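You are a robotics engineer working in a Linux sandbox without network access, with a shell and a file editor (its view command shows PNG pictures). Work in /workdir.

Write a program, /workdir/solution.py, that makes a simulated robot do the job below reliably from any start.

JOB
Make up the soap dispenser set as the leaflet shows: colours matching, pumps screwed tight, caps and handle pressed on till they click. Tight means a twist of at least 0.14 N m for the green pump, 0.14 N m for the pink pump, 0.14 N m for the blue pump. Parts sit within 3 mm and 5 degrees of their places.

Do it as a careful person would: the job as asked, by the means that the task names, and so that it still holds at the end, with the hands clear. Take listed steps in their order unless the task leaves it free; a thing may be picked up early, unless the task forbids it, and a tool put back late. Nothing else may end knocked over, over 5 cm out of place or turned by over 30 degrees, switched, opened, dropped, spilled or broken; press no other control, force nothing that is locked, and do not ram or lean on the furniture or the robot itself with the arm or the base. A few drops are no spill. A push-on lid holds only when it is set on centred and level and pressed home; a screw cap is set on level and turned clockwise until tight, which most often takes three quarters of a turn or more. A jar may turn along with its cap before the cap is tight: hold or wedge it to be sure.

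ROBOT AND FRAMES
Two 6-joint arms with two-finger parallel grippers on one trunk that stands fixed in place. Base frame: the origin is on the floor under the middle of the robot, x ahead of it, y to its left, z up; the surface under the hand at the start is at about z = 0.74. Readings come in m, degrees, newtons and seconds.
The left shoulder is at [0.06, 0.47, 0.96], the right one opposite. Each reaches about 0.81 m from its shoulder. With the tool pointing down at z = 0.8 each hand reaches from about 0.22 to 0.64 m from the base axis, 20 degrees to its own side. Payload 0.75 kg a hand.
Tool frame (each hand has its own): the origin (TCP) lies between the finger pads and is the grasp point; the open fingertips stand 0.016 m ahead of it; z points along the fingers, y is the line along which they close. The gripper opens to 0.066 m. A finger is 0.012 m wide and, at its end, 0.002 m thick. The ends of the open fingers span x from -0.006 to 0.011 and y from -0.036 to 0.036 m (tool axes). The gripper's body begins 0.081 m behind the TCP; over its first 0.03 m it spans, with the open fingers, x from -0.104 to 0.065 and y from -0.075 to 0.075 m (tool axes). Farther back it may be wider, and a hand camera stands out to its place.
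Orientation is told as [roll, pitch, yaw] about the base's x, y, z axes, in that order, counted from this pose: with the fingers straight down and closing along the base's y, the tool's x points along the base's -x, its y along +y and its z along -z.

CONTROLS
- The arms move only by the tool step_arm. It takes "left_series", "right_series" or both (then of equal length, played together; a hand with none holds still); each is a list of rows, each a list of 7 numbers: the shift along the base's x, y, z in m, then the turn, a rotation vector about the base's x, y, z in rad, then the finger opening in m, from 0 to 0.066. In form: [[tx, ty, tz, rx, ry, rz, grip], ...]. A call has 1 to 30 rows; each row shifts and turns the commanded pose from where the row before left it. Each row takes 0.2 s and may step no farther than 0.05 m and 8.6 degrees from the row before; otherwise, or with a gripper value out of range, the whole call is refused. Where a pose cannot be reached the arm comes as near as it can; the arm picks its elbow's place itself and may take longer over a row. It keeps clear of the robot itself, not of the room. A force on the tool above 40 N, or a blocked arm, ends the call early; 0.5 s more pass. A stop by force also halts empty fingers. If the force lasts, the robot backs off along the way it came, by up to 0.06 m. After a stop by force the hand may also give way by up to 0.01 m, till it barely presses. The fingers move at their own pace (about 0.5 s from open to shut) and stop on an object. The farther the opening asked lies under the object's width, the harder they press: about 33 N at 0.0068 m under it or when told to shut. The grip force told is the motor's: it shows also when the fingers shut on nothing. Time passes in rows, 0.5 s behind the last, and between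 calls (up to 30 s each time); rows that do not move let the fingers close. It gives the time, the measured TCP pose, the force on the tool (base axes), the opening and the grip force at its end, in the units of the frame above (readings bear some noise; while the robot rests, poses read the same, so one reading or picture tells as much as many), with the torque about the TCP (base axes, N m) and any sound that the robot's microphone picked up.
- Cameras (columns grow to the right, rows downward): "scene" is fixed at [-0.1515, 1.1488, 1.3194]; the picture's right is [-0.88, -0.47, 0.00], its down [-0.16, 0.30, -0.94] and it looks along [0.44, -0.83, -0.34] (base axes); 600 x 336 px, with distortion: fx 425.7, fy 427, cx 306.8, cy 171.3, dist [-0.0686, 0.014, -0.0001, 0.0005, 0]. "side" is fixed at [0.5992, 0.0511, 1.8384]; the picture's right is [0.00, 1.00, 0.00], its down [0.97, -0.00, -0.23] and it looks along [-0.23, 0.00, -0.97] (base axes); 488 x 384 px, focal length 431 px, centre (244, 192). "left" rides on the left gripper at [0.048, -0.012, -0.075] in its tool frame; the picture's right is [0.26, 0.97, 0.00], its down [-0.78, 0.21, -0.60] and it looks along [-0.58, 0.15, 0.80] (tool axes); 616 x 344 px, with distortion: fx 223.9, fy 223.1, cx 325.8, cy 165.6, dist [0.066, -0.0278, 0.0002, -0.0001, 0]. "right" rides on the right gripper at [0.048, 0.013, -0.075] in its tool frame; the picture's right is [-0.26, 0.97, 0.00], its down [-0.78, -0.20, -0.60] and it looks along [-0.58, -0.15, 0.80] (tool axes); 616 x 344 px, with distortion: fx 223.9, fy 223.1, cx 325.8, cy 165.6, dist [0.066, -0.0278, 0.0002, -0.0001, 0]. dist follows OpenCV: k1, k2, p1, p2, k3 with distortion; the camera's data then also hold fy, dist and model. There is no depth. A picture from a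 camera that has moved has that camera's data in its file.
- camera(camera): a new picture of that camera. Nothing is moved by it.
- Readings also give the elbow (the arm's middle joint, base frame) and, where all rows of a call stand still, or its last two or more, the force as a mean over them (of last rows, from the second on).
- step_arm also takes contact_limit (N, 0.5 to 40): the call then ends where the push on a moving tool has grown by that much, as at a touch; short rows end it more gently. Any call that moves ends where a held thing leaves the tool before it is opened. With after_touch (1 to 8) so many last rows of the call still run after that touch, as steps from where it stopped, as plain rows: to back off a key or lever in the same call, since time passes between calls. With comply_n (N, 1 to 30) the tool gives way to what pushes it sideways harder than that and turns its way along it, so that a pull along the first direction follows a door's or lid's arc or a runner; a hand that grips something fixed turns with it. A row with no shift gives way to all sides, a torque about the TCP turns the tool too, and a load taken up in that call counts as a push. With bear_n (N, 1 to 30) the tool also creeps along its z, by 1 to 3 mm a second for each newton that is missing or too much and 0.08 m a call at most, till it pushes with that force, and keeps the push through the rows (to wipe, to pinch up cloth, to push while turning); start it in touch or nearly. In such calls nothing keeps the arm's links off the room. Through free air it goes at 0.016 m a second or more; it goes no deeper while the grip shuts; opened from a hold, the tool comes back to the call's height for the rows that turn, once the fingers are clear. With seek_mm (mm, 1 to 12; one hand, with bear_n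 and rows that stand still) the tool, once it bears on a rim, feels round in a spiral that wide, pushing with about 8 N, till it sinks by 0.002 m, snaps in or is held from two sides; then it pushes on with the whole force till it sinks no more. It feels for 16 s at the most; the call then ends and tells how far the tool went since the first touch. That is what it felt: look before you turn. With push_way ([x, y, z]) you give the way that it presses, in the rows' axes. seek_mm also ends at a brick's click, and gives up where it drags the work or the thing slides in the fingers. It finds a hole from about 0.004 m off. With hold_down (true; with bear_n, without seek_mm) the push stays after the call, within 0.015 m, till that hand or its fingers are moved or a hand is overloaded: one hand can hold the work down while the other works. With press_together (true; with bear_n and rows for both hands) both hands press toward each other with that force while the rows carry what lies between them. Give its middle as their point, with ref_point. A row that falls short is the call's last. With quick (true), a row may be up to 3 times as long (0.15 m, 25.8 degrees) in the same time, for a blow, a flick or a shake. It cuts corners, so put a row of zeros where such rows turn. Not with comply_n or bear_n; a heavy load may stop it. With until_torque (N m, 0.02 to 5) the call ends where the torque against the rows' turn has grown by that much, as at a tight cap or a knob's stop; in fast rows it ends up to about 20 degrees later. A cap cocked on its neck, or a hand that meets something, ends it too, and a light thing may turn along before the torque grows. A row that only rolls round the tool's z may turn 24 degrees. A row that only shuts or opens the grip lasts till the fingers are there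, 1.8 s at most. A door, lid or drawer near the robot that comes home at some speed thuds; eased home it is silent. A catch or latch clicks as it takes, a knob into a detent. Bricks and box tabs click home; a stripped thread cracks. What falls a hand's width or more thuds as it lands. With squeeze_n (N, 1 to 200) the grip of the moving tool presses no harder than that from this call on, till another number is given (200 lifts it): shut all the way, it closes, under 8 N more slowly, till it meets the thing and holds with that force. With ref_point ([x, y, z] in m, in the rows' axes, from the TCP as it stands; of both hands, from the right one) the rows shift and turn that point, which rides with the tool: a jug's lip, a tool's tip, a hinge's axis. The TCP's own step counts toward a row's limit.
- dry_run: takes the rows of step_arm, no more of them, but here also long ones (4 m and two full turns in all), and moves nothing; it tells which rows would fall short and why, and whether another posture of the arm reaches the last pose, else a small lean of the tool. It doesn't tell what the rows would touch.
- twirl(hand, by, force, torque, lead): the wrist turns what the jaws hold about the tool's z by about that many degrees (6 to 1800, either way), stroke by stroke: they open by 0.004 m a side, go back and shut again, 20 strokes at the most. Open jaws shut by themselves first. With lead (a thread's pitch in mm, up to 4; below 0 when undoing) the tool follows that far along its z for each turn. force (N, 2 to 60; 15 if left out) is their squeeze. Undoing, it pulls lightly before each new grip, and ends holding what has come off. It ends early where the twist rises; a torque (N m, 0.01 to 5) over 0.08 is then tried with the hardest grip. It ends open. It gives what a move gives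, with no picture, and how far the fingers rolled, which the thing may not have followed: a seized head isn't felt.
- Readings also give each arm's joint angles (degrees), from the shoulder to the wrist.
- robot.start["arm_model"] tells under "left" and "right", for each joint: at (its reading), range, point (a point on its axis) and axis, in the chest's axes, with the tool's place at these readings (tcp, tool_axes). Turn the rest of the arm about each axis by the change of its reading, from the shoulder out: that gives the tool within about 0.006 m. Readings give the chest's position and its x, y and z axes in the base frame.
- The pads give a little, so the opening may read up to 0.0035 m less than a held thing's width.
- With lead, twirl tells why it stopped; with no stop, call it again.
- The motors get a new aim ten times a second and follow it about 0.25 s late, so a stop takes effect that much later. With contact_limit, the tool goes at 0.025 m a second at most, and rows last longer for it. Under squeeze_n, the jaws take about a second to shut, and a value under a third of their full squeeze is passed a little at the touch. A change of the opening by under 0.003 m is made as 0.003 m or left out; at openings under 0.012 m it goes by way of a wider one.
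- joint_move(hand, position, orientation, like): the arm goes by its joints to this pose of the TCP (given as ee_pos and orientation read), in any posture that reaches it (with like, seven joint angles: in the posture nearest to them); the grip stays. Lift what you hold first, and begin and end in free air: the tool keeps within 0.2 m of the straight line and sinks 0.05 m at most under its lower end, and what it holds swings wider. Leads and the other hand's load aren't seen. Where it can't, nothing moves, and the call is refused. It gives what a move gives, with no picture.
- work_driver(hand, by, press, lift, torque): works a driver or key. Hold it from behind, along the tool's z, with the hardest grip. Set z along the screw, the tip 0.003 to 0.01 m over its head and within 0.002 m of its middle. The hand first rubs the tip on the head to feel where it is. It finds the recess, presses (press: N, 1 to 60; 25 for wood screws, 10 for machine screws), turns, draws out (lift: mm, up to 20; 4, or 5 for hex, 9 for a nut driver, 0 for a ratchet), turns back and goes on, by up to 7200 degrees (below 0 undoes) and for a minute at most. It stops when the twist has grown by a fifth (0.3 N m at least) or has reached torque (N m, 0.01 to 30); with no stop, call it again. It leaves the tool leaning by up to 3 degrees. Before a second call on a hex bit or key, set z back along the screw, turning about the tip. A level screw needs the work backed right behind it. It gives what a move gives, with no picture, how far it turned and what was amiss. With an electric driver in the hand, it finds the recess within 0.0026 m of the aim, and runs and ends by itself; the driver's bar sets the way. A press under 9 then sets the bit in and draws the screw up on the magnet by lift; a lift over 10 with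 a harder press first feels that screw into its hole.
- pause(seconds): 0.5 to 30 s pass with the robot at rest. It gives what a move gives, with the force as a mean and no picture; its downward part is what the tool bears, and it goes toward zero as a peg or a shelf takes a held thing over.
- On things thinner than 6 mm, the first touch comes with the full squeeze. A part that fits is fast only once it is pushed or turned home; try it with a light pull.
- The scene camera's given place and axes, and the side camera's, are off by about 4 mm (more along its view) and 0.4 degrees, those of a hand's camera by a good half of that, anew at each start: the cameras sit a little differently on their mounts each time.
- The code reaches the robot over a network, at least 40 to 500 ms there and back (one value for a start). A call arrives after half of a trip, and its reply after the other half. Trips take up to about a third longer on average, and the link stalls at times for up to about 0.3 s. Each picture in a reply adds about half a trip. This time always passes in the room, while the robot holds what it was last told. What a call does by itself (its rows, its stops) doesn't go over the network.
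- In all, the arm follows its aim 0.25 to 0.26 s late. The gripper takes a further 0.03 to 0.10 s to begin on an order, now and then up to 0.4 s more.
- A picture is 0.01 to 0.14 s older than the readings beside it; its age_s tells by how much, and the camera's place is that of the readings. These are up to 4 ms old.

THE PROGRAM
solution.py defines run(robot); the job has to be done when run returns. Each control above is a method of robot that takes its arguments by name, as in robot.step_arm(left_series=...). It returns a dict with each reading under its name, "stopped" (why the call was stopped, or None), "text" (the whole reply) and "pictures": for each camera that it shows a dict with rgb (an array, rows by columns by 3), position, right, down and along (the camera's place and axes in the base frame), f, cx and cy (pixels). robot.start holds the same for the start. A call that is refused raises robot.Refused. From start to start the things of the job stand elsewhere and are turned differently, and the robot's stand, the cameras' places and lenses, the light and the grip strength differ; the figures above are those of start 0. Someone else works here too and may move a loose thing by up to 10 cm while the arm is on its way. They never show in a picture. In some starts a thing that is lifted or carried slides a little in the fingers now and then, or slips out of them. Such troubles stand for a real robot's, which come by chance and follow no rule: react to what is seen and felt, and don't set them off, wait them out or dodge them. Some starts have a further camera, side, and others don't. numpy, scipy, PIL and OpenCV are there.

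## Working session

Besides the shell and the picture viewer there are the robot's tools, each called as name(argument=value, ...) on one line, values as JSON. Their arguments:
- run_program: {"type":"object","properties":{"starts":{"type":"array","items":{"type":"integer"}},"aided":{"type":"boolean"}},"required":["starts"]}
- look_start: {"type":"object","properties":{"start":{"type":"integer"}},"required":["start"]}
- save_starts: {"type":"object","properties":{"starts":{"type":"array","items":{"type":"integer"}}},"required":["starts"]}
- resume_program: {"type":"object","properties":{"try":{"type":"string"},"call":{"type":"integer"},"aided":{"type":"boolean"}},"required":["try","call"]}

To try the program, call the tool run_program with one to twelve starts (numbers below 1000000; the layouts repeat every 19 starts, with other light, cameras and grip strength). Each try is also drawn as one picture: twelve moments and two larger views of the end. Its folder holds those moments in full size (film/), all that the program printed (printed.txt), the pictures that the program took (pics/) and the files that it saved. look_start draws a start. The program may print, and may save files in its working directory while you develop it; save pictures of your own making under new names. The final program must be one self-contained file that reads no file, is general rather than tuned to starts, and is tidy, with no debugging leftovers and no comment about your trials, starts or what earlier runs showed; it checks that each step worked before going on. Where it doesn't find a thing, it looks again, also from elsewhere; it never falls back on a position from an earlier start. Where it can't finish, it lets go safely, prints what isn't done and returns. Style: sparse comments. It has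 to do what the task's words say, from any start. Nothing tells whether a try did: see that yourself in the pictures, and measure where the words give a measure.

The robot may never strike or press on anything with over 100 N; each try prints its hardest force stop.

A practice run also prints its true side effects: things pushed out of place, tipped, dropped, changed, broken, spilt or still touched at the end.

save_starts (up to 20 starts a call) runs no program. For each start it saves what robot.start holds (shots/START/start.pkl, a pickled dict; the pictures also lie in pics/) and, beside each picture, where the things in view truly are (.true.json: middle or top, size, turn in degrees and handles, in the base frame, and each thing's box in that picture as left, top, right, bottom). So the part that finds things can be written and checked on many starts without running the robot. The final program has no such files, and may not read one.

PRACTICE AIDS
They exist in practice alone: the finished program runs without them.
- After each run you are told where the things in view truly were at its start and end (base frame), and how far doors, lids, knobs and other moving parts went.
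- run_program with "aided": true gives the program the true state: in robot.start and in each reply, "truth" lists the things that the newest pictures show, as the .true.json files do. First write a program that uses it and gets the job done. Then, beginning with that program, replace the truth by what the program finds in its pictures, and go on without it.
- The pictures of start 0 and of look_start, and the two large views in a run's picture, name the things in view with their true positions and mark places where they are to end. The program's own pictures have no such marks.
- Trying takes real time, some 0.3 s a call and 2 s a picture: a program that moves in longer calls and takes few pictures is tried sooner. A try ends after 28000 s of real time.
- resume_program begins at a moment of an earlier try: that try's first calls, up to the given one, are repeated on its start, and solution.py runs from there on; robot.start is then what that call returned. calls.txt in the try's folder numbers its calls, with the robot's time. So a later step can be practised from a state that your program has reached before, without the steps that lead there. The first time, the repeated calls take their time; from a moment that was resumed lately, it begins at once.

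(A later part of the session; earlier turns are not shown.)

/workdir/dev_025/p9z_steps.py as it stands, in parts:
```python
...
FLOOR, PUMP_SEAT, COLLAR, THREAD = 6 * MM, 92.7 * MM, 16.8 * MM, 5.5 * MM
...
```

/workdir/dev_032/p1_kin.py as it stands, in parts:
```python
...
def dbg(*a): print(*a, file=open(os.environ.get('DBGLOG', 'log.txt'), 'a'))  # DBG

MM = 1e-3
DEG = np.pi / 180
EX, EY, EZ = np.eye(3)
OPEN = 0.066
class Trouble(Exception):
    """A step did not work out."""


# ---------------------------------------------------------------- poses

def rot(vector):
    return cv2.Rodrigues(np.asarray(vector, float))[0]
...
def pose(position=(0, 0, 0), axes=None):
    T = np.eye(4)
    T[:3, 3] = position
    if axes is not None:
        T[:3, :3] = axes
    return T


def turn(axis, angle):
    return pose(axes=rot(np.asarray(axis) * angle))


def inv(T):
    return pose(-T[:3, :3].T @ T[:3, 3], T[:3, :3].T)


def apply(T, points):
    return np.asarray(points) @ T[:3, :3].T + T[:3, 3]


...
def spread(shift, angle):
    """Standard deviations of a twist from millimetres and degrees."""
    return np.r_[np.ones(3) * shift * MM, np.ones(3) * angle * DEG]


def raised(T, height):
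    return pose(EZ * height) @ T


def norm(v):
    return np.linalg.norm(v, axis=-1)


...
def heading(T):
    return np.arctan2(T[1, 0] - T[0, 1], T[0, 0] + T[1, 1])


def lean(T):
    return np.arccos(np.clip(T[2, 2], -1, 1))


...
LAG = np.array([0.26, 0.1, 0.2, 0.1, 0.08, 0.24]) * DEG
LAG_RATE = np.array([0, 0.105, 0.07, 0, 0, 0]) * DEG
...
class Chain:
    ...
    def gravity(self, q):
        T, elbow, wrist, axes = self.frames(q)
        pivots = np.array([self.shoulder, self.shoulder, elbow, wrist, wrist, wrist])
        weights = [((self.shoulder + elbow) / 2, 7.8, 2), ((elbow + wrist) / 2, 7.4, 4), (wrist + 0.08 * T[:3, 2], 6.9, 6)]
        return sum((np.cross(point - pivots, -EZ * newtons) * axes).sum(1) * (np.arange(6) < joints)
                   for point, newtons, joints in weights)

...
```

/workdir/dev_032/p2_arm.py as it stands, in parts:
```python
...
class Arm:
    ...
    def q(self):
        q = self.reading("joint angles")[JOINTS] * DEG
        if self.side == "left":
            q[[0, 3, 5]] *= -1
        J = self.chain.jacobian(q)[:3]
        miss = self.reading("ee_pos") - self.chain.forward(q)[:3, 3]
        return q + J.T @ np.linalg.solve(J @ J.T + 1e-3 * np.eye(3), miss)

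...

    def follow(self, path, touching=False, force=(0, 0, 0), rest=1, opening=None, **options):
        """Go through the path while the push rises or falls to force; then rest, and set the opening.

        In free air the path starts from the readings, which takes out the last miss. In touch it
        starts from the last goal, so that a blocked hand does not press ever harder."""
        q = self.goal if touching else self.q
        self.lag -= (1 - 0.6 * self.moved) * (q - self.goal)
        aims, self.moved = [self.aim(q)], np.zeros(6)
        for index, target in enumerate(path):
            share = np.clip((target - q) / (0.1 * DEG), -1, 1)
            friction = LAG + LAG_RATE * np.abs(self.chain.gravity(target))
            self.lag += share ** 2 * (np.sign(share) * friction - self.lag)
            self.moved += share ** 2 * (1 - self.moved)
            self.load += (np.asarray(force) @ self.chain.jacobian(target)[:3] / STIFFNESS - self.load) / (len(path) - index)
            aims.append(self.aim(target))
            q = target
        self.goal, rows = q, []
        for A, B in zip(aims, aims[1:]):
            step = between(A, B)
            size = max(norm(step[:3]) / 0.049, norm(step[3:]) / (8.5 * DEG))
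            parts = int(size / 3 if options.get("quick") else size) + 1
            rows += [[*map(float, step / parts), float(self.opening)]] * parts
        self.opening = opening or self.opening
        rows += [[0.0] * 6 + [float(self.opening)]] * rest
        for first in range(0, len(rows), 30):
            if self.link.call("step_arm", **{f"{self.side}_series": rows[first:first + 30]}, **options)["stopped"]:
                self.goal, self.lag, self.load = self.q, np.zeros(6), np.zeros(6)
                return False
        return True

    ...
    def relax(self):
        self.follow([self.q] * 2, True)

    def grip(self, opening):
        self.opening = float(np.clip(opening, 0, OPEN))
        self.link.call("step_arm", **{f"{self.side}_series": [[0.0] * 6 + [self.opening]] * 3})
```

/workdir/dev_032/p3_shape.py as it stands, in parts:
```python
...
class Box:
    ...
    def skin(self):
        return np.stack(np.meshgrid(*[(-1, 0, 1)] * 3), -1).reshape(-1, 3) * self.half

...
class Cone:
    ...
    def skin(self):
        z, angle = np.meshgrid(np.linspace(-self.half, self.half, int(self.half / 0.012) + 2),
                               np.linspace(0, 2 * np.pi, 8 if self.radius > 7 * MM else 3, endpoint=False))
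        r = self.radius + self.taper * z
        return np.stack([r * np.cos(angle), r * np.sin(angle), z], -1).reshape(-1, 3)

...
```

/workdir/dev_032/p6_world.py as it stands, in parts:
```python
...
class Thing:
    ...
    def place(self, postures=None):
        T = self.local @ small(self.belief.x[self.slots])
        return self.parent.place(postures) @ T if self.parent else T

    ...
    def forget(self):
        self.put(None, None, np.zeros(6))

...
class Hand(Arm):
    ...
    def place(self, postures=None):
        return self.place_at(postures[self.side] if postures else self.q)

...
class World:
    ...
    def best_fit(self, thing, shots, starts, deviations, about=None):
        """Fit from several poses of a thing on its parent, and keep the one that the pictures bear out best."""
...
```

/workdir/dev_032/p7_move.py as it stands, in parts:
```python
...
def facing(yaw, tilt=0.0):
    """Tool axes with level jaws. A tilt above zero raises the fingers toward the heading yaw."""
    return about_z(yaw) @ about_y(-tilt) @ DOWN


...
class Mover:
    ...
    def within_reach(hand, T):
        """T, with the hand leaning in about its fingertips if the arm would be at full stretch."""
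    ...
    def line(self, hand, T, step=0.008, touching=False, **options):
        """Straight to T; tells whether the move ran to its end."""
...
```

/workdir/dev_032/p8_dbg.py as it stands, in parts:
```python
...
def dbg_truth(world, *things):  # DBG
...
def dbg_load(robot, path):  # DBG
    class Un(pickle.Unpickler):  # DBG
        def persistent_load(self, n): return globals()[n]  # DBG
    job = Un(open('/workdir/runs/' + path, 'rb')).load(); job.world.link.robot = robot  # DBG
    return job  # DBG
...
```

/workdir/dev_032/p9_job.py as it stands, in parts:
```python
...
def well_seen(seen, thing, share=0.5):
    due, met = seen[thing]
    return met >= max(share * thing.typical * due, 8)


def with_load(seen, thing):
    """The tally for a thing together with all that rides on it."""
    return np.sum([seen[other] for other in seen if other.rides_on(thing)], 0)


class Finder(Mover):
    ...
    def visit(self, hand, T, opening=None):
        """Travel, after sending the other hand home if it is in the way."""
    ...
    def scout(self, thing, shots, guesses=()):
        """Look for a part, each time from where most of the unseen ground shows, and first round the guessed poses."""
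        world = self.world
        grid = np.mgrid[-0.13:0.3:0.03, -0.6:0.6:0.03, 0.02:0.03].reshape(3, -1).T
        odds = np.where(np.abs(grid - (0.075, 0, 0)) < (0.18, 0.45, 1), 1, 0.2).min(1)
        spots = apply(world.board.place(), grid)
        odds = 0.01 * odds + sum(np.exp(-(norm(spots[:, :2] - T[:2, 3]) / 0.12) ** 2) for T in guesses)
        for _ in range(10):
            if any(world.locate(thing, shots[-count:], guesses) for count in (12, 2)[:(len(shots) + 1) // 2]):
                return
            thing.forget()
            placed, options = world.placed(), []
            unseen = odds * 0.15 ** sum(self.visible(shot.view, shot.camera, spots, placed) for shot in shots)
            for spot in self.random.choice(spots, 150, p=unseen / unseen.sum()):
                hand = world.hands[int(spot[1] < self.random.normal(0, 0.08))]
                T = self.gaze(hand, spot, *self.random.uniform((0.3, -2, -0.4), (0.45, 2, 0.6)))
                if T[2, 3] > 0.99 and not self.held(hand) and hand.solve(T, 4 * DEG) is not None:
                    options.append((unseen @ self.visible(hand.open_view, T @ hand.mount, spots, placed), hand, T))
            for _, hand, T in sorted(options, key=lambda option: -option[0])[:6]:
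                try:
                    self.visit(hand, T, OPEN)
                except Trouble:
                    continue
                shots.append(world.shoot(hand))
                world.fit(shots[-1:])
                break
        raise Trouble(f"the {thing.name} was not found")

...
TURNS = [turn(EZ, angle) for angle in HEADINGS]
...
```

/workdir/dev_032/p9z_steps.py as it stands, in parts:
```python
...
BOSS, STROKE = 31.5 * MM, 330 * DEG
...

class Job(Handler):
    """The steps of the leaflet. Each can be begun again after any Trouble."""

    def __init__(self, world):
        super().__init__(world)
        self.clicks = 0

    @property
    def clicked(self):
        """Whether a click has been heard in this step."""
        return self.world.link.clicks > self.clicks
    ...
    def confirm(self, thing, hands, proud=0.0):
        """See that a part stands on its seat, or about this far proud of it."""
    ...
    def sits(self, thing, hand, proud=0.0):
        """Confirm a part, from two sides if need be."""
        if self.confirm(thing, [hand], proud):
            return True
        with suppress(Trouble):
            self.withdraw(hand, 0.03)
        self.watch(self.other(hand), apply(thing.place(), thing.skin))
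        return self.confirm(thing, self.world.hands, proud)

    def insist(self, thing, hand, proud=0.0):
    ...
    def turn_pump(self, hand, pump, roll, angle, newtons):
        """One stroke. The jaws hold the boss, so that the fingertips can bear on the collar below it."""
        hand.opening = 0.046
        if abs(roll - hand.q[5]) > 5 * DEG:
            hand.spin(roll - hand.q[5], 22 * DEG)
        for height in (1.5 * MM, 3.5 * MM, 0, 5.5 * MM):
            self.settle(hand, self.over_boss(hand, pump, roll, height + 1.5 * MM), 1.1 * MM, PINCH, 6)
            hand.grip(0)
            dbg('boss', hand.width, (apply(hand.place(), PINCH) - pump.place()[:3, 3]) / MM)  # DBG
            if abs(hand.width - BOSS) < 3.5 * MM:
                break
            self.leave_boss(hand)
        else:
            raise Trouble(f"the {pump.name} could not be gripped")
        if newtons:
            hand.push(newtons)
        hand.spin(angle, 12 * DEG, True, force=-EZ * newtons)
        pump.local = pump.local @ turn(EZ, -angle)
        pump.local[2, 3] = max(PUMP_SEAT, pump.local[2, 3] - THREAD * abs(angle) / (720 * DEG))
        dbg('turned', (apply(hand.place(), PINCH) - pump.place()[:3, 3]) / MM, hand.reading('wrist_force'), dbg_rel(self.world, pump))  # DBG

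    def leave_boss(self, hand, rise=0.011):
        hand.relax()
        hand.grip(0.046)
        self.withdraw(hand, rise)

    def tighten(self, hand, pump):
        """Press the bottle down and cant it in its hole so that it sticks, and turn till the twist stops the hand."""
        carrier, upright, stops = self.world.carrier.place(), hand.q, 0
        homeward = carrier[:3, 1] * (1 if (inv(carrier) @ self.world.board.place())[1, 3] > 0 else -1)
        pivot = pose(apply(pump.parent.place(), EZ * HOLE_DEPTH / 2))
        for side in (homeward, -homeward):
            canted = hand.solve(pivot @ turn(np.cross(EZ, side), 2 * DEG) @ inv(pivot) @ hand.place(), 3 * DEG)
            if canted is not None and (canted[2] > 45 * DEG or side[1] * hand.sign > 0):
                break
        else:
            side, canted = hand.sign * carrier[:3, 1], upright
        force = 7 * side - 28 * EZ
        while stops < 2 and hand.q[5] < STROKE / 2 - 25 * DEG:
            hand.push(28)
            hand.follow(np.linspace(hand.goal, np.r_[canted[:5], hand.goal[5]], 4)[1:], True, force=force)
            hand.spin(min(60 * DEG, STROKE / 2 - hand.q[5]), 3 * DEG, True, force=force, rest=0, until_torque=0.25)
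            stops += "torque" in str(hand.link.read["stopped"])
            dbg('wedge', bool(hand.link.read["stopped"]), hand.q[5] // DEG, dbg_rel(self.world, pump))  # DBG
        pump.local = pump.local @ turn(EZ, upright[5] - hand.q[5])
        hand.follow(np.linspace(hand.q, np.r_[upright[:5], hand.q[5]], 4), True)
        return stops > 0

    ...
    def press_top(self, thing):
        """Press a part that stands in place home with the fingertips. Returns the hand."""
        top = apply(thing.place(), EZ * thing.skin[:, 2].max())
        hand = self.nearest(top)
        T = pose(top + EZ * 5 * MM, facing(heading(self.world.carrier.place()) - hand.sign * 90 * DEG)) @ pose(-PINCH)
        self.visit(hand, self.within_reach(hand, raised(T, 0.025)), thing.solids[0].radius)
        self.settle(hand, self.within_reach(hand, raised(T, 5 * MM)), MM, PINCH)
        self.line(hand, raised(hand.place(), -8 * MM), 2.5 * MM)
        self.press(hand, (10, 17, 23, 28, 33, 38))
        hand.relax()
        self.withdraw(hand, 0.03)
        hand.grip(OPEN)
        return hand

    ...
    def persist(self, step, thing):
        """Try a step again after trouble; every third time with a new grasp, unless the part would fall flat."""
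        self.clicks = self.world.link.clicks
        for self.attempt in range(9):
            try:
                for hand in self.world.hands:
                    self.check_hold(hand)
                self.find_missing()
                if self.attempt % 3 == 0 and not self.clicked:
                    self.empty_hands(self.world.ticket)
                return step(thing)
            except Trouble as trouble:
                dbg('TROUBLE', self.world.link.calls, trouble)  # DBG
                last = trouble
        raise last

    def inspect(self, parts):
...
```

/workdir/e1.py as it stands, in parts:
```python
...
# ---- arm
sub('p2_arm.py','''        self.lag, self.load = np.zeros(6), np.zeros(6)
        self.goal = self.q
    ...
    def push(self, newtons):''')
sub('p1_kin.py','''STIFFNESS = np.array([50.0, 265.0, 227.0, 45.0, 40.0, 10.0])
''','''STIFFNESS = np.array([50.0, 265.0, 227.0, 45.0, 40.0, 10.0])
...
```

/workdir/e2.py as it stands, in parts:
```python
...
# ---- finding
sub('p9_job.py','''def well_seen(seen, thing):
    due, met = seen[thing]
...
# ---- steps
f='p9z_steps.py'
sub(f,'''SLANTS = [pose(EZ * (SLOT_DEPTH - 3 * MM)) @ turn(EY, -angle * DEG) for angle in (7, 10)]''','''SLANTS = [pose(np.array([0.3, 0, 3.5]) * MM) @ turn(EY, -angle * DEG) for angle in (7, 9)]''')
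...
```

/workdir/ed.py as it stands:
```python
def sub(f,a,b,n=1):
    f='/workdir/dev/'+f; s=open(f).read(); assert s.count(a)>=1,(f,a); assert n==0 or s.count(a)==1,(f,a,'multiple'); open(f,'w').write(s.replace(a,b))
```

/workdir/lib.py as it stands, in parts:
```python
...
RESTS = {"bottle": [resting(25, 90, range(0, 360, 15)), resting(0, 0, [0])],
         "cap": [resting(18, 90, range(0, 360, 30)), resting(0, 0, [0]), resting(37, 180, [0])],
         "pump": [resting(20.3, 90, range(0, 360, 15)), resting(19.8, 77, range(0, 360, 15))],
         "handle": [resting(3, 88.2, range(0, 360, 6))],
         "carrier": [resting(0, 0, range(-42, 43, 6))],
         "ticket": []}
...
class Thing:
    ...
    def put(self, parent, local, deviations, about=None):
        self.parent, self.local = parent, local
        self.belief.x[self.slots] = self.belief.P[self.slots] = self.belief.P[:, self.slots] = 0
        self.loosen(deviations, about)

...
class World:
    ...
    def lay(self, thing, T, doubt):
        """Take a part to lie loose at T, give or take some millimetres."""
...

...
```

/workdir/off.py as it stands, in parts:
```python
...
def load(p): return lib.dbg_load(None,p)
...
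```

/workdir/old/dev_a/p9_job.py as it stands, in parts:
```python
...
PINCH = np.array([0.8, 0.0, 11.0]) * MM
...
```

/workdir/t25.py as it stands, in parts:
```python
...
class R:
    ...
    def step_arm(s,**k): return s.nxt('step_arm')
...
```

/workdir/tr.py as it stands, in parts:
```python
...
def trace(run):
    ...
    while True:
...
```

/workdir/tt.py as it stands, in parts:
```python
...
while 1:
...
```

resume_program(try="032_start85", call=337, aided=true)

```text
start 85: the program ran to its end; ended at 779 s after 6 calls; force stops 0; side effects: none; picture: runs/033_start85/film.png
truly, at the start (base frame, m): green bottle middle [0.368, 0.17, 0.802], turned -56.0 degrees; pink bottle middle [0.636, 0.217, 0.802], turned 55.0 degrees; blue bottle middle [0.395, 0.383, 0.802], turned -144.0 degrees; price ticket middle [0.56, 0.0, 0.77], turned -90.0 degrees; green pump middle [0.52, -0.22, 0.823], turned -90.0 degrees; green cap middle [0.405, -0.314, 0.767], turned 41.0 degrees; pink pump middle [0.52, -0.295, 0.823], turned -90.0 degrees; pink cap middle [0.476, -0.045, 0.767], turned 87.0 degrees; blue pump middle [0.52, -0.37, 0.823], turned -90.0 degrees; blue cap middle [0.443, -0.381, 0.767], turned -135.0 degrees; carrying handle middle [0.555, 0.25, 0.843], turned -90.0 degrees; bottle carrier middle [0.404, -0.02, 0.766], turned -90.0 degrees; pump board middle [0.485, -0.02, 0.788], turned -90.0 degrees
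truly, at the end (base frame, m): green bottle middle [0.409, 0.037, 0.808], turned -88.0 degrees; pink bottle middle [0.408, -0.021, 0.808], turned -89.0 degrees; blue bottle middle [0.409, -0.079, 0.808], turned 171.0 degrees; price ticket middle [0.56, 0.0, 0.77], turned -90.0 degrees; green pump middle [0.409, 0.037, 0.834], turned -76.0 degrees; green cap middle [0.405, -0.314, 0.767], turned 41.0 degrees; pink pump middle [0.408, -0.021, 0.834], turned -159.0 degrees; pink cap middle [0.476, -0.045, 0.767], turned 87.0 degrees; blue pump middle [0.409, -0.079, 0.84], turned -60.0 degrees; blue cap middle [0.443, -0.381, 0.767], turned -135.0 degrees; carrying handle middle [0.41, 0.24, 0.755], turned -179.0 degrees; bottle carrier middle [0.403, -0.021, 0.766], turned -90.0 degrees; pump board middle [0.485, -0.02, 0.788], turned -90.0 degrees; leaflet middle [0.816, 0.0, 0.873], turned -96.0 degrees
relax 0.0389 29.8 [([410, -79, 843], 1), ([409, -78, 811], 1)]
open 0.042 0.0 [([409, -78, 844], 1), ([409, -78, 812], 0)]
open 0.0461 0.0 [([409, -77, 844], 1), ([408, -77, 813], 1)]
open 0.0499 0.1 [([407, -76, 845], 2), ([407, -77, 814], 2)]
open 0.056 0.1 [([409, -79, 840], 0), ([409, -79, 808], 0)]
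open 0.0629 0.0 [([409, -79, 840], 0), ([409, -79, 808], 0)]
```

```bash
cd /workdir && grep -h "^gripped .* pump" runs/03[02]_*/log.txt | awk '{print $4}' | sort | uniq -c | tr '\n' ' ' | tr -s ' '; cat > solution.py <<'E'
def run(robot):
    def go(tag, rows, **k):
        r = robot.step_arm(right_series=rows, **k); t = {t['name']: t for t in r['truth']}
        print(tag, r['right_ee_pos'][2], r['right_wrist_force'][2], r['right_width'], r['right_gripper_force'], [([round(v*1000) for v in t[n]['centre']], t[n]['tilt']) for n in ('blue pump',)])
    z = [0.0] * 6
    go('relax', [[v * 0.6 for v in [0.0042, 0.0045, 0.0282, 0.0349, -0.0338, 0.0016, 0]], z + [0], z + [0]])
    go('open', [z + [0.0629]] * 3)
    go('up', [[0, 0, 0.008, 0, 0, 0, 0.0629]] * 8)
E
```

```text
 4 0.0387 5 0.0388 1 0.0389 1 0.039 3 0.0391 1 0.0392 3 0.0393 8 0.0394 5 0.0395 6 0.0396 9 0.0398 9 0.0399 16 0.04 1 0.0402 
```

resume_program(try="032_start85", call=337, aided=true)

```text
start 85: the program ran to its end; ended at 776 s after 3 calls; force stops 0; side effects: none; picture: runs/034_start85/film.png
truly, at the start (base frame, m): green bottle middle [0.368, 0.17, 0.802], turned -56.0 degrees; pink bottle middle [0.636, 0.217, 0.802], turned 55.0 degrees; blue bottle middle [0.395, 0.383, 0.802], turned -144.0 degrees; price ticket middle [0.56, 0.0, 0.77], turned -90.0 degrees; green pump middle [0.52, -0.22, 0.823], turned -90.0 degrees; green cap middle [0.405, -0.314, 0.767], turned 41.0 degrees; pink pump middle [0.52, -0.295, 0.823], turned -90.0 degrees; pink cap middle [0.476, -0.045, 0.767], turned 87.0 degrees; blue pump middle [0.52, -0.37, 0.823], turned -90.0 degrees; blue cap middle [0.443, -0.381, 0.767], turned -135.0 degrees; carrying handle middle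 [0.555, 0.25, 0.843], turned -90.0 degrees; bottle carrier middle [0.404, -0.02, 0.766], turned -90.0 degrees; pump board middle [0.485, -0.02, 0.788], turned -90.0 degrees
truly, at the end (base frame, m): green bottle middle [0.409, 0.037, 0.808], turned -88.0 degrees; pink bottle middle [0.408, -0.021, 0.808], turned -89.0 degrees; blue bottle middle [0.41, -0.079, 0.808], turned 170.0 degrees; price ticket middle [0.56, 0.0, 0.77], turned -90.0 degrees; green pump middle [0.409, 0.037, 0.834], turned -76.0 degrees; green cap middle [0.405, -0.314, 0.767], turned 41.0 degrees; pink pump middle [0.408, -0.021, 0.834], turned -159.0 degrees; pink cap middle [0.476, -0.045, 0.767], turned 87.0 degrees; blue pump middle [0.41, -0.079, 0.84], turned -61.0 degrees; blue cap middle [0.443, -0.381, 0.767], turned -135.0 degrees; carrying handle middle [0.41, 0.24, 0.755], turned -179.0 degrees; bottle carrier middle [0.403, -0.021, 0.766], turned -90.0 degrees; pump board middle [0.485, -0.02, 0.788], turned -90.0 degrees; leaflet middle [0.816, 0.0, 0.873], turned -96.0 degrees
relax 0.8754 0.1 0.0389 29.5 [([410, -79, 840], 1)]
open 0.8754 0.0 0.0629 0.1 [([410, -79, 840], 0)]
up 0.9283 -2.9 0.0629 0.1 [([410, -79, 840], 0)]
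```

```bash
cd /workdir && cat > t49.py <<'E'
import pickle,sys,numpy as np,collections
D=collections.defaultdict(list)
for run in sys.argv[1:]:
    f=open(run+'/trace.pkl','rb'); H=[]
    while 1:
        try: n,name,a,r=pickle.load(f)
        except EOFError: break
        r.pop('pictures',None)
        if name!='step_arm': continue
        s='left' if 'left_series' in a else 'right'; H.append((s,np.array(a[s+'_series']),r))
        if len(H)>2 and H[-2][0]==s and not H[-1][1][:,:6].any() and H[-2][2][s+'_gripper_force']>10 and H[-1][1][0,6]>0 and len(H[-2][1])<6:
            w=H[-2][2][s+'_width']*1000; k='handle' if w<20 else 'boss' if w<31.9 else 'neck/cap' if w<37 else 'collar' if w<42 else 'body'
            z=[h[2][s+'_ee_pos'][2]*1000 for h in H[-3:]]
            D[k].append((z[1]-z[0],z[2]-z[1],H[-2][2][s+'_wrist_force'][2]))
np.set_printoptions(precision=1,suppress=True)
for k,v in D.items(): print(k,len(v),'rise',np.percentile(np.array(v)[:,0],[0,10,50,90,100]),'open',np.percentile(np.array(v)[:,1],[0,50,100]),'F',np.percentile(np.array(v)[:,2],[0,50,100]))
E
python3 t49.py runs/032_start8[0-7]
```

```text
neck/cap 24 rise [-0.1  0.   0.4  0.9  2.3] open [-2.7  0.1  2.1] F [-2.5  1.4  9.6]
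boss 86 rise [-2.  -0.3  0.1  0.6  2.8] open [-3.9 -0.1  3.9] F [-4.4  2.4  9.2]
collar 19 rise [0.  0.5 1.5 2.8 3.6] open [0.  1.2 3.8] F [-4.3 -2.7  5. ]
handle 12 rise [-3.1 -2.5  0.1  0.8  0.8] open [-2.   0.   0.5] F [-4.5  0.8  5.2]
```

```bash
cd /workdir && cat > t50.py <<'E'
import pickle,sys,numpy as np
for run in sys.argv[1:]:
    cks=[(int(l.split()[-4]),' '.join(l.split()[1:-4])) for l in open(run+'/log.txt') if l.startswith('CHECKPOINT')]
    f=open(run+'/trace.pkl','rb'); last=first=None; ev=[]
    while 1:
        try: n,name,a,r=pickle.load(f)
        except EOFError: break
        t={t['name']:t for t in r.get('truth') or []}.get('bottle carrier')
        if not t: continue
        c=np.array(t['centre'][:2])*1000
        if first is None: first=last=c
        if np.linalg.norm(c-last)>2.9: ev.append((n,[s for k,s in cks if k<n][-1],round(np.linalg.norm(c-last))))
        last=c; yaw=t['yaw']
    if np.linalg.norm(last-first)>4: print(run[5:],(last-first).round(),yaw,ev)
E
python3 t50.py runs/032_* runs/030_*
```

```text
032_start79 [12. 11.] -92.0 [(94, 'blue bottle', 5), (95, 'blue bottle', 3), (164, 'green pump', 11), (368, 'blue pump', 4)]
030_start46 [-3.  3.] -92.0 []
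030_start57 [ 1. -4.] -91.0 [(32, 'green bottle', 3)]
030_start62 [-5. -1.] -92.0 []
030_start74 [-1.  4.] -90.0 []
```

```bash
cd /workdir && python3 tt.py 032_start79 157 170 "green pump" carrier | cut -c1-170; awk '/CHECKPOINT green pump/{f=1} /CHECKPOINT pink pump/{exit} f' runs/032_start79/log.txt | grep "^boss\|^turned\|^wedge\|^confirm" | cut -c1-170
```

```text
157 r [0.3044, -0.0277, 0.8843] [-5.2, 3.3, 25.7] 0.0205 ([314, -18, 835], 6, -148) ([304, -70, 766], 0, -90) 
158 r [0.3045, -0.0267, 0.8844] [-4.5, -6.5, 24.6] 0.0203 ([314, -17, 835], 6, -148) ([304, -70, 766], 0, -90) 
159 r [0.3048, -0.0264, 0.8843] [-9.0, -7.8, 29.5] 0.0203 ([315, -17, 835], 6, -148) ([304, -70, 766], 0, -90) 
160 r [0.304, -0.0265, 0.8852] [-1.1, 0.3, 3.4] 0.0177 ([315, -17, 835], 6, -148) ([305, -70, 766], 0, -90) 
161 r [0.3036, -0.0266, 0.8848] [-0.1, 3.5, 25.8] 0.0179 ([315, -17, 835], 6, -148) ([305, -69, 766], 0, -90) 
162 r [0.3039, -0.026, 0.8848] [-11.0, -6.3, 30.6] 0.0177 ([315, -17, 835], 6, -148) ([305, -69, 766], 0, -90) 
163 r [0.3037, -0.0259, 0.8855] [-1.5, -0.3, 3.1] 0.0177 ([316, -17, 835], 6, -149) ([305, -69, 766], 0, -90) 
164 r [0.3092, -0.0158, 0.8852] [-5.6, -11.6, 3.7] 0.0177 ([322, -7, 835], 6, -148) ([311, -60, 766], 0, -91) 
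165 r [0.3091, -0.0159, 0.8851] [0.8, 1.0, 6.1] 0.0177 ([322, -7, 835], 5, -147) ([311, -60, 766], 0, -91) 
166 r [0.3092, -0.0161, 0.8852] [-0.4, 0.0, 0.4] 0.0455 ([319, -1, 834], 0, -152) ([311, -60, 766], 0, -91) 
167 r [0.3107, -0.0184, 0.9266] [0.2, -1.1, -3.4] 0.0455 ([319, -1, 834], 0, -152) ([311, -60, 766], 0, -91) 
168 cam ([319, -1, 834], 0, -152) ([311, -60, 766], 0, -91) 
169 r [0.2766, -0.0433, 0.9296] [4.3, 7.5, 0.8] 0.0655 ([319, -1, 834], 0, -152) ([311, -60, 766], 0, -91) 
170 cam ([319, -1, 834], 0, -152) ([311, -60, 766], 0, -91) 
confirm green pump (np.int64(58), np.int64(50)) 1.2
boss 0.0304 [ 0.03  0.32 25.09]
turned [-1.18 -0.63 24.42] [ 0.   1.5 16.4] [rel 196 dz 29 label -135 tilt 0 nozzle err -0]
boss 0.0304 [ 0.64 -0.85 24.12]
turned [-1.47 -0.61 23.03] [ 1.5  2.9 16.5] [rel 229 dz 26 label -138 tilt 0 nozzle err -0]
boss 0.0304 [-0.11  0.31 25.64]
turned [ 0.24 -3.52 25.56] [0.7 0.9 9.6] [rel 185 dz 26 label 136 tilt 0 nozzle err -0]
wedge False 24.0 [rel 165 dz 26 label 137 tilt 6 nozzle err 19]
wedge True 30.0 [rel 164 dz 25 label 138 tilt 6 nozzle err 19]
wedge True 32.0 [rel 164 dz 25 label 137 tilt 6 nozzle err 20]
confirm green pump (np.int64(43), np.int64(37)) -0.7
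boss 0.0304 [-0.33 -0.01 23.94]
turned [ 0.3  -0.24 24.14] [0.7 1.7 3.1] [rel 164 dz 26 label -45 tilt 0 nozzle err -48]
boss 0.0304 [ 0.47  0.35 24.07]
turned [ 0.23  0.87 24.06] [1.9 3.1 4.6] [rel 164 dz 26 label -3 tilt 0 nozzle err -48]
```

```bash
cd /workdir && python3 tt.py 032_start79 151 156 "green pump" | cut -c1-170; cat > t51.py <<'E'
import pickle,sys,numpy as np
W=[]
for run in sys.argv[1:]:
    f=open(run+'/trace.pkl','rb')
    while 1:
        try: n,name,a,r=pickle.load(f)
        except EOFError: break
        if 'until_torque' in a:
            s='left' if 'left_series' in a else 'right'; w=r[s+'_width']*1000; W.append(w)
            if w<29: print(run[5:],n,'%.1f'%w,bool(r['stopped']),end=' | ')
print(); print(len(W),np.percentile(W,[0,5,10,25,50,100]))
E
python3 t51.py runs/032_* runs/030_*
```

```text
151 r [0.3096, -0.0082, 0.8878] [3.0, 7.3, -0.9] 0.0463 ([309, -11, 834], 0, 1) 
152 r [0.3098, -0.0085, 0.8879] [2.8, 3.5, 0.5] 0.0304 ([309, -11, 834], 0, 1) 
153 r [0.3103, -0.0099, 0.8873] [1.6, 4.6, 11.2] 0.0304 ([309, -12, 834], 0, 1) 
154 r [0.3102, -0.0121, 0.8868] [0.7, 0.9, 9.6] 0.0304 ([310, -10, 834], 0, -129) 
155 r [0.31, -0.0123, 0.8866] [-1.0, -1.8, 19.6] 0.0304 ([310, -10, 833], 0, -130) 
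156 r [0.3109, -0.0238, 0.8863] [2.5, 12.5, 22.5] 0.0304 ([310, -18, 835], 7, -131) 
032_start79 157 20.5 False | 032_start79 160 17.7 True | 032_start79 163 17.7 True | 032_start79 361 22.1 False | 032_start79 364 15.9 True | 032_start79 367 14.6 True | 032_start81 368 25.8 False | 032_start81 371 0.0 True | 032_start81 374 0.0 True | 
183 [ 0.  30.3 30.4 30.4 30.4 30.8]
```

```bash
cd /workdir && python3 tt.py 032_start81 362 378 "blue pump" "blue bottle" | cut -c1-170;  python3 tt.py 032_start79 356 362 "blue pump" "blue bottle" | cut -c1-170; python3 ck.py runs/032_start81 runs/032_start79 | cut -c1-260
```

```text
362 r [0.3053, -0.174, 0.8846] [2.2, 4.1, 0.2] 0.0464 ([306, -176, 834], 0, -73) ([306, -176, 808], 0, -73) 
363 r [0.3051, -0.1745, 0.8846] [2.8, 3.1, -0.1] 0.0304 ([306, -176, 834], 0, -74) ([306, -176, 808], 0, -73) 
364 r [0.305, -0.175, 0.8845] [1.0, 1.7, 12.9] 0.0304 ([306, -176, 834], 0, -74) ([306, -176, 808], 0, -73) 
365 r [0.3053, -0.1771, 0.8841] [2.8, 1.4, 14.0] 0.0304 ([306, -177, 834], 0, 156) ([307, -177, 808], 0, -156) 
366 r [0.3053, -0.1772, 0.8838] [3.2, 1.1, 22.9] 0.0304 ([306, -177, 833], 0, 156) ([306, -177, 808], 0, -156) 
367 r [0.3051, -0.188, 0.8849] [2.2, 9.0, 23.8] 0.0304 ([306, -183, 835], 6, 154) ([307, -181, 810], 6, -157) 
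368 r [0.299, -0.1899, 0.8818] [-4.2, 6.5, 24.1] 0.0258 ([309, -183, 835], 5, 132) ([308, -181, 809], 5, -160) 
369 r [0.2986, -0.1837, 0.881] [-2.9, -0.8, 19.3] 0.0255 ([309, -179, 834], 2, 133) ([309, -179, 808], 2, -159) 
370 r [0.2975, -0.1848, 0.8804] [-5.0, 3.4, 23.8] 0.0251 ([308, -180, 834], 1, 134) ([308, -179, 808], 1, -158) 
371 r [0.2945, -0.1818, 0.884] [1.0, -0.4, 1.8] 0.0 ([313, -182, 835], 5, 134) ([311, -181, 810], 5, -158) 
372 r [0.2925, -0.1812, 0.8828] [-2.4, 1.6, 25.1] 0.0 ([312, -182, 834], 4, 134) ([311, -181, 809], 4, -158) 
373 r [0.2933, -0.1824, 0.8823] [-8.1, 6.5, 33.4] 0.0 ([313, -183, 834], 4, 134) ([311, -181, 809], 4, -157) 
374 r [0.2949, -0.1853, 0.8839] [-1.0, 1.1, 4.6] 0.0 ([315, -187, 836], 7, 129) ([313, -184, 810], 7, -162) 
375 r [0.3027, -0.1746, 0.8853] [-5.0, -3.6, 6.5] 0.0 ([320, -180, 836], 7, 128) ([317, -180, 811], 7, -163) 
376 r [0.3024, -0.1745, 0.8856] [-0.4, 0.7, -2.0] 0.0 ([319, -180, 836], 7, 128) ([316, -180, 810], 7, -164) 
377 r [0.3018, -0.1741, 0.8858] [0.8, 0.7, -1.8] 0.0464 ([311, -179, 834], 0, 125) ([311, -179, 808], 0, -167) 
378 r [0.301, -0.1748, 0.927] [0.4, -0.4, -3.1] 0.0464 ([311, -179, 834], 0, 125) ([311, -179, 808], 0, -167) 
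356 r [0.3164, -0.1183, 0.887] [3.2, 5.3, 1.2] 0.0304 ([315, -120, 834], 0, 28) ([315, -120, 808], 0, 81) 
357 r [0.3156, -0.1189, 0.8865] [2.0, 3.9, 12.3] 0.0304 ([315, -120, 834], 0, 28) ([315, -120, 808], 0, 81) 
358 r [0.3157, -0.1207, 0.8864] [0.6, 0.5, 12.0] 0.0304 ([316, -120, 834], 0, -101) ([316, -120, 808], 0, -4) 
359 r [0.3155, -0.1209, 0.8862] [1.9, 2.1, 21.8] 0.0304 ([316, -120, 833], 0, -102) ([316, -120, 808], 0, -4) 
360 r [0.3144, -0.132, 0.8857] [3.1, 10.4, 23.1] 0.0304 ([315, -126, 835], 7, -102) ([315, -124, 810], 6, -4) 
361 r [0.3082, -0.1341, 0.8835] [-4.4, 6.8, 24.5] 0.0221 ([318, -126, 835], 5, -121) ([317, -124, 809], 5, -2) 
362 r [0.3085, -0.1327, 0.8835] [-2.8, -2.2, 24.8] 0.0213 ([319, -125, 835], 5, -120) ([318, -123, 809], 4, -1) 
032_start81 tilts {} labels [-1, 0, -3] fmax 35 clicks 4
    wedge T-11/207 T-9/206 T-13/333 F47/332 F106/333 F164/333 F25/292 T57/292 T84/291 | final [207, 333, 292]
032_start79 tilts {} labels [-2, -1, 1] fmax 36 clicks 4
    wedge F24/165 T30/164 T32/164 T-15/115 T-11/115 F24/241 T37/241 T41/242 | final [164, 116, 242]
```

```bash
cd /workdir; python3 ck.py runs/032_* runs/030_* 2>/dev/null | grep wedge | cut -c11-200
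```

```text
T-15/223 T-4/223 T-2/293 T9/293 T2/34 T9/35 | final [223, 293, 35]
T-13/29 T-11/25 T1/242 F60/242 F119/242 T162/242 T-10/170 T-8/170 | final [26, 242, 170]
T-5/285 T0/285 T-22/10 T-18/7 T-11/17 T-9/17 | final [285, 7, 17]
F24/165 T30/164 T32/164 T-15/115 T-11/115 F24/241 T37/241 T41/242 | final [164, 116, 242]
T-19/344 T-6/343 T1/236 F60/236 F119/236 F164/236 F24/76 F84/76 F145/76 T-32/76 T-30/76 | final [343, 237, 76]
T-11/207 T-9/206 T-13/333 F47/332 F106/333 F164/333 F25/292 T57/292 T84/291 | final [207, 333, 292]
T-9/282 T-6/283 T-8/55 T-3/55 T-25/224 T-20/221 | final [282, 55, 220]
T-2/11 T53/11 T-6/291 T-4/290 | final [12, 290, 129]
T18/354 F77/354 T95/354 T0/225 F59/226 F119/225 F164/226 T-10/330 T-8/330 | final [354, 225, 330]
T-11/323 F49/322 T57/322 T6/273 F65/273 F125/273 F164/273 T-8/314 T-5/314 | final [323, 273, 314]
T-6/241 T17/240 T-11/90 T-9/91 T-7/207 T-3/206 | final [240, 91, 207]
T12/313 F71/313 F130/312 F164/312 T-11/201 T-4/201 T-20/299 T-10/294 | final [313, 201, 294]
T-13/218 T-1/219 F24/294 F84/294 F144/295 T-27/294 T-25/294 T-10/30 F48/30 T56/30 | final [219, 295, 31]
T-4/72 F55/73 T64/73 T-7/221 T-3/222 T-6/235 F52/235 T70/236 | final [73, 221, 236]
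T-5/284 T-2/285 T-21/25 T-18/22 F24/17 F84/17 F143/16 T-25/17 T-23/17 | final [284, 22, 16]
T-12/161 T-9/161 T23/120 F82/120 F142/120 T0/228 T4/228 | final [161, 120, 228]
F24/310 F84/310 F144/310 T-14/310 T15/310 T1/239 T5/240 F24/15 F84/15 T102/15 F161/15 | final [310, 239, 15]
T-2/208 F57/208 F116/208 F164/208 T-12/257 T-7/257 T-11/303 T-10/303 | final [208, 257, 303]
T-9/265 T-6/265 T-7/54 T29/53 T-2/234 T8/234 | final [265, 54, 233]
F23/327 F83/327 F143/328 T-30/328 T-6/327 T-15/272 T-11/272 T-16/313 T-13/313 | final [328, 273, 313]
T-3/274 T1/274 T-11/78 T-4/79 T-15/176 T-10/176 | final [273, 78, 176]
T-10/166 T-9/165 T-10/174 T5/174 T-2/243 T-1/242 | final [165, 174, 242]
T-4/71 T2/72 T-10/81 T-7/81 T-12/347 T2/347 | final [71, 81, 347]
T-11/199 T0/200 T-3/284 F56/284 T59/284 T7/309 T12/310 | final [199, 284, 310]
```

```bash
cd /workdir && cat > e3.py <<'E'
from ed import sub
sub('p2_arm.py','''rest=1, opening=None, **options):''','''rest=1, opening=None, lead=True, **options):''')
sub('p2_arm.py','''friction = LAG + LAG_RATE * np.abs(self.chain.gravity(target))''','''friction = lead * (LAG + LAG_RATE * np.abs(self.chain.gravity(target)))''')
sub('p2_arm.py','''        self.follow([self.q] * 2, True)
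''','''        """Take the push off without moving."""
        self.follow([self.q] * 2, True, lead=False)
''')
sub('p1_kin.py','''    """A step did not work out."""
''','''    """A step did not work out."""


class NotFound(Trouble):
    """A search from many sides came to nothing."""
''')
sub('p9_job.py','''raise Trouble(f"the {thing.name} was not found")''','''raise NotFound(f"the {thing.name} was not found")''')
sub('p9z_steps.py','''        self.clicks = self.world.link.clicks
        for self.attempt in range(9):''','''        self.clicks, troubles = self.world.link.clicks, []
        for self.attempt in range(9):''')
sub('p9z_steps.py','''                last = trouble
        raise last
''','''                troubles.append(trouble)
            if sum(isinstance(trouble, NotFound) for trouble in troubles) > 2:
                break
        raise troubles[-1]
''')
sub('p9z_steps.py','''            if abs(hand.width - BOSS) < 3.5 * MM:
                break''','''            if on_boss(hand):
                break''')
sub('p9z_steps.py','''

class Job(Handler):''','''

def on_boss(hand):
    return abs(hand.width - BOSS) < 3.5 * MM


class Job(Handler):''')
sub('p9z_steps.py','''        while stops < 2 and hand.q[5] < STROKE / 2 - 25 * DEG:''','''        while stops < 2 and on_boss(hand) and hand.q[5] < STROKE / 2 - 25 * DEG:''')
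sub('p9z_steps.py','''            stops += "torque" in str(hand.link.read["stopped"])''','''            stops += on_boss(hand) and "torque" in str(hand.link.read["stopped"])''')
sub('p9z_steps.py','''        hand.follow(np.linspace(hand.q, np.r_[upright[:5], hand.q[5]], 4), True)
''','''        if on_boss(hand):
            hand.follow(np.linspace(hand.q, np.r_[upright[:5], hand.q[5]], 4), True)
''')
sub('p9z_steps.py','''        return self.confirm(thing, self.world.hands, proud)
''','''        if self.confirm(thing, self.world.hands, proud):
            return True
        return thing.kind in ("pump", "cap") and self.right_bottle(thing, hand) and self.confirm(thing, self.world.hands, proud)

    def right_bottle(self, top, hand):
        """If the bottle under this pump or cap shows stuck askew in its hole, guide it back; tells whether it was."""
        bottle, home = self.world.bottles[top.colour], top.place()
        carrier, seat = self.world.seat(bottle)
        starts = [raised(seat, 0.012) @ turn(T[:3, 0], 10 * DEG) for T in TURNS[::3]]
        seen = self.world.best_fit(bottle, self.shots, starts, spread((2, 2, 5), (3, 3, 0)))
        stuck = lean(bottle.place()) > 4 * DEG and well_seen({bottle: with_load(seen, bottle)}, bottle, 0.7)
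        dbg('askew', stuck, with_load(seen, bottle), lean(bottle.place()) / DEG); dbg_truth(self.world, bottle)  # DBG
        if stuck:
            upright = self.within_reach(hand, self.across(hand, apply(home, EZ * 0.021)))
            askew = top.place() @ inv(home) @ upright
            self.visit(hand, pose(top.place()[:3, 2] * 0.04) @ askew, 0.056)
            self.line(hand, askew)
            hand.grip(0)
            self.line(hand, raised(upright, bottle.place()[2, 3] - (carrier.place() @ seat)[2, 3]), 2.5 * MM)
            self.line(hand, upright, 2.5 * MM)
            self.leave_boss(hand, 0.044)
        bottle.put(carrier, seat, spread((0.25, 0.25, 0.1), (0.2, 0.2, 0)))
        return stuck

    def across(self, hand, point):
        """Upright, with the pinch at this point and the jaws across the row of bottles."""
        return pose(point, facing(heading(self.world.carrier.place()) - hand.sign * 90 * DEG)) @ pose(-PINCH)
''')
sub('p9z_steps.py','''        T = pose(top + EZ * 5 * MM, facing(heading(self.world.carrier.place()) - hand.sign * 90 * DEG)) @ pose(-PINCH)
''','''        T = self.across(hand, top + EZ * 5 * MM)
''')
E
python3 e3.py; cat > dev/x4.py <<'E'

def run(robot):
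    job = dbg_load(robot, '032_start85/ck_308.pkl'); w = job.world
    w.link.read.update(robot.start); w.link.calls = 340
    for h in w.hands: h.goal = h.q; h.opening = min(h.width, OPEN)
    w.lay(w.handle, pose(np.array([0, 260, 0]) * MM) @ turn(EZ, -90 * DEG) @ pose(-EX * w.handle.skin[:, 2].max() / 2) @ RESTS['handle'][0][0], 3); w.handle.forget()
    pump = w.pumps['blue']; b, seat = w.seat(pump); pump.put(b, raised(seat, THREAD), spread(1, 1))
    job.taken_from[pump] = pump.place()
    job.persist(job.fit_pump, pump)
E
./build.sh dev/x4.py
```

```text
(no output)
```

resume_program(try="032_start85", call=340, aided=true)

```text
start 85: the program ran to its end; ended at 1002 s after 93 calls; force stops 0; side effects: none; picture: runs/035_start85/film.png
truly, at the start (base frame, m): green bottle middle [0.368, 0.17, 0.802], turned -56.0 degrees; pink bottle middle [0.636, 0.217, 0.802], turned 55.0 degrees; blue bottle middle [0.395, 0.383, 0.802], turned -144.0 degrees; price ticket middle [0.56, 0.0, 0.77], turned -90.0 degrees; green pump middle [0.52, -0.22, 0.823], turned -90.0 degrees; green cap middle [0.405, -0.314, 0.767], turned 41.0 degrees; pink pump middle [0.52, -0.295, 0.823], turned -90.0 degrees; pink cap middle [0.476, -0.045, 0.767], turned 87.0 degrees; blue pump middle [0.52, -0.37, 0.823], turned -90.0 degrees; blue cap middle [0.443, -0.381, 0.767], turned -135.0 degrees; carrying handle middle [0.555, 0.25, 0.843], turned -90.0 degrees; bottle carrier middle [0.404, -0.02, 0.766], turned -90.0 degrees; pump board middle [0.485, -0.02, 0.788], turned -90.0 degrees
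truly, at the end (base frame, m): green bottle middle [0.409, 0.038, 0.808], turned -88.0 degrees; pink bottle middle [0.407, -0.018, 0.808], turned -90.0 degrees; blue bottle middle [0.406, -0.078, 0.808], turned -91.0 degrees; price ticket middle [0.56, 0.0, 0.77], turned -90.0 degrees; green pump middle [0.409, 0.038, 0.834], turned -77.0 degrees; green cap middle [0.405, -0.314, 0.767], turned 41.0 degrees; pink pump middle [0.407, -0.018, 0.834], turned -159.0 degrees; pink cap middle [0.476, -0.045, 0.767], turned 87.0 degrees; blue pump middle [0.406, -0.078, 0.834], turned 38.0 degrees; blue cap middle [0.443, -0.381, 0.767], turned -135.0 degrees; carrying handle middle [0.41, 0.24, 0.755], turned -179.0 degrees; bottle carrier middle [0.402, -0.019, 0.766], turned -90.0 degrees; pump board middle [0.485, -0.02, 0.788], turned -90.0 degrees
```

```bash
cd /workdir && grep -v "settle\|^fit\|^votes\|^travel" runs/035_start85/log.txt | cut -c1-170 | head -40; python3 tt.py 035_start85 349 360 "blue bottle" carrier | cut -c1-150
```

```text
search handle [(0.55, -5.0, 49.0, 3.0, 88), (0.54, -6.0, 30.0, 3.0, 88), (0.51, 356.0, 30.0, 3.0, 88)]
search handle [(0.73, 5.0, -6.0, 3.0, 88), (0.71, 0.0, 356.0, 3.0, 88), (0.64, -19.0, -5.0, 3.0, 88)]
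  truth handle true [ -0. 260.   6.] tilt 88 yaw -179.0 est-true [-1.8  1.2  0. ] lean 88.2
confirm blue pump (np.int64(47), np.int64(0)) 0.0
  truth blue pump true [ 14. -62. 104.] tilt 12 yaw -88.0 est-true [-15.1   3.3 -13.8] lean 0.0
  truth carrier true [-7. -1. 17.] tilt 0 yaw -90.0 est-true [-0.1  0.3  0. ] lean 0.0
confirm blue pump (np.int64(105), np.int64(23)) 5.8
  truth blue pump true [ 14. -62. 104.] tilt 12 yaw -88.0 est-true [-15.    3.5  -8. ] lean 0.3
  truth carrier true [-7. -1. 17.] tilt 0 yaw -90.0 est-true [-0.1  0.4  0. ] lean 0.0
askew True [171 137] 12.154312072810217
  truth blue bottle true [  8. -61.  73.] tilt 12 yaw 143.0 est-true [-1.7  0.8 -5.3] lean 12.1
confirm blue pump (np.int64(100), np.int64(95)) -0.0
  truth blue pump true [ -0. -58.  91.] tilt 0 yaw -88.0 est-true [-0.7 -0.1 -0.8] lean 0.4
  truth carrier true [-7. -1. 17.] tilt 0 yaw -90.0 est-true [-0.3  0.5 -0. ] lean 0.0
boss 0.0304 [-0.67 -0.15 25.17]
turned [-0.32 -2.44 23.85] [ 3.6  3.9 17.8] [rel 163 dz 29 label -130 tilt 0 nozzle err -3]
boss 0.0304 [ 0.34  0.14 24.39]
turned [-1.94 -0.51 23.76] [ 0.  -0.4 15.9] [rel 196 dz 26 label -132 tilt 1 nozzle err -4]
boss 0.0304 [ 0.   -1.14 23.99]
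turned [-0.82 -2.35 23.39] [ 1.   0.2 15.9] [rel 146 dz 25 label 148 tilt 0 nozzle err -4]
wedge True -6.0 [rel 129 dz 26 label 136 tilt 4 nozzle err 25]
wedge False 53.0 [rel 129 dz 26 label 77 tilt 2 nozzle err 84]
wedge True 74.0 [rel 128 dz 25 label 57 tilt 2 nozzle err 105]
confirm blue pump (np.int64(51), np.int64(47)) 0.2
  truth blue pump true [ -3. -58.  85.] tilt 0 yaw 94.0 est-true [-0.1  0.2 -0.1] lean 0.8
  truth carrier true [-8.  1. 17.] tilt 0 yaw -90.0 est-true [-0.3 -0.2 -0. ] lean 0.0
label 39 14 [rel 128 dz 26 label 56 tilt 0 nozzle err -5]
label 52 2 [rel 128 dz 26 label 56 tilt 0 nozzle err -5]
boss 0.0304 [ 0.71 -0.06 24.07]
turned [ 1.66 -0.59 24.26] [-0.4 -1.6  2.3] [rel 129 dz 26 label 3 tilt 0 nozzle err -5]
label 10 10 [rel 129 dz 26 label 3 tilt 0 nozzle err -5]
label 4 2 [rel 129 dz 26 label 3 tilt 0 nozzle err -5]
boss 0.0307 [-0.34  0.34 25.18]
turned [ 0.01  0.13 25.27] [-1.2 -0.2  1.6] [rel 129 dz 26 label -1 tilt 0 nozzle err -5]
label 1 5 [rel 129 dz 26 label -1 tilt 0 nozzle err -5]
349 cam ([418, -81, 822], 12, 143) ([403, -21, 766], 0, -90) 
350 r [0.4096, -0.0733, 0.9675] [-0.9, -1.6, -3.6] 0.0499 ([418, -81, 822], 12, 143) ([403, -21, 766], 0, -90) 
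351 l [0.2597, 0.0019, 1.0075] [-1.2, 5.7, -1.1] 0.0661 ([418, -81, 822], 12, 143) ([403, -21, 766], 0, -90) 
352 l [0.2812, -0.0223, 0.9537] [0.3, -0.8, 2.4] 0.0661 ([418, -81, 822], 12, 143) ([403, -21, 766], 0, -90) 
353 cam ([418, -81, 822], 12, 143) ([403, -21, 766], 0, -90) 
354 cam ([418, -81, 822], 12, 143) ([403, -21, 766], 0, -90) 
355 r [0.4406, -0.0783, 0.9339] [2.3, 3.2, 2.2] 0.056 ([418, -81, 822], 12, 143) ([403, -21, 766], 0, -90) 
356 r [0.4406, -0.0784, 0.9337] [2.1, 2.5, 1.3] 0.056 ([418, -81, 822], 12, 143) ([403, -21, 766], 0, -90) 
357 r [0.4314, -0.0794, 0.8997] [6.0, 4.8, 0.1] 0.056 ([418, -81, 822], 12, 143) ([403, -21, 766], 0, -90) 
358 r [0.4311, -0.0792, 0.8998] [5.4, 5.3, 0.8] 0.0304 ([417, -81, 821], 11, 143) ([403, -21, 766], 0, -90) 
359 r [0.407, -0.0743, 0.8982] [7.3, 7.0, -1.0] 0.0304 ([409, -79, 817], 0, 143) ([403, -21, 766], 0, -90) 
360 r [0.4066, -0.0732, 0.8919] [5.5, 5.1, -0.3] 0.0304 ([409, -78, 811], 1, 143) ([403, -21, 766], 0, -90) 
```

```bash
cd /workdir && grep -H "TROUBLE" runs/02[5-9]_*/log.txt runs/03[02]_*/log.txt | sed 's/runs.//; s/.log.txt:TROUBLE//' | grep "slip\|slid\|fingers" | awk '!s[$1 $4 $5 $6]++' | cut -c1-90; echo; grep -h "TROUBLE" runs/03[02]_*/log.txt | cut -d' ' -f3- | sed 's/green \|pink \|blue //' | sort | uniq -c | sort -rn; python3 -m pyflakes --version 2>&1 | head -1; cat dev/p5_view.py | grep -v DBG | grep -n '#\|"""' | cut -c1-170
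```

```text
025_start3 545 the ticket slipped out of the hand
028_start39 23 the green bottle slipped out of the hand
030_start64 22 the green bottle slipped out of the hand
030_start74 73 the blue bottle slipped out of the hand

      9 no hand can bring the cap to its place
      8 the pump was not found
      5 the pump is not tight
      4 the bottle does not go in
      2 the handle does not go in
      2 the bottle slipped out of the hand
      1 the pump is not in its place
      1 the cap does not go in
python3.13: No module named pyflakes
3:# ---------------------------------------------------------------- pictures
8:# hue, its tolerance (degrees) and the least saturation, with the board taken as neutral
14:    """One picture, with a soft mask for each colour."""
47:        """Fill the image where the convex body with these corners appears."""
54:        """Note where, and from what distance on, convex bodies block the sight."""
87:    """Index and distance of the first solid on each ray; placed lists (owner, solid, pose)."""
101:    """Sample points on the visible outlines, with the stuff expected on either side."""
134:        """Find each edge within span pixels; shift is the angle from the model to it along the normal."""
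164:        # A steel rod has no colour of its own, so its edge counts only together with the one across it.
184:    """The camera's place on its gripper, from the fingers' edges in the picture, and how well they fit."""
```

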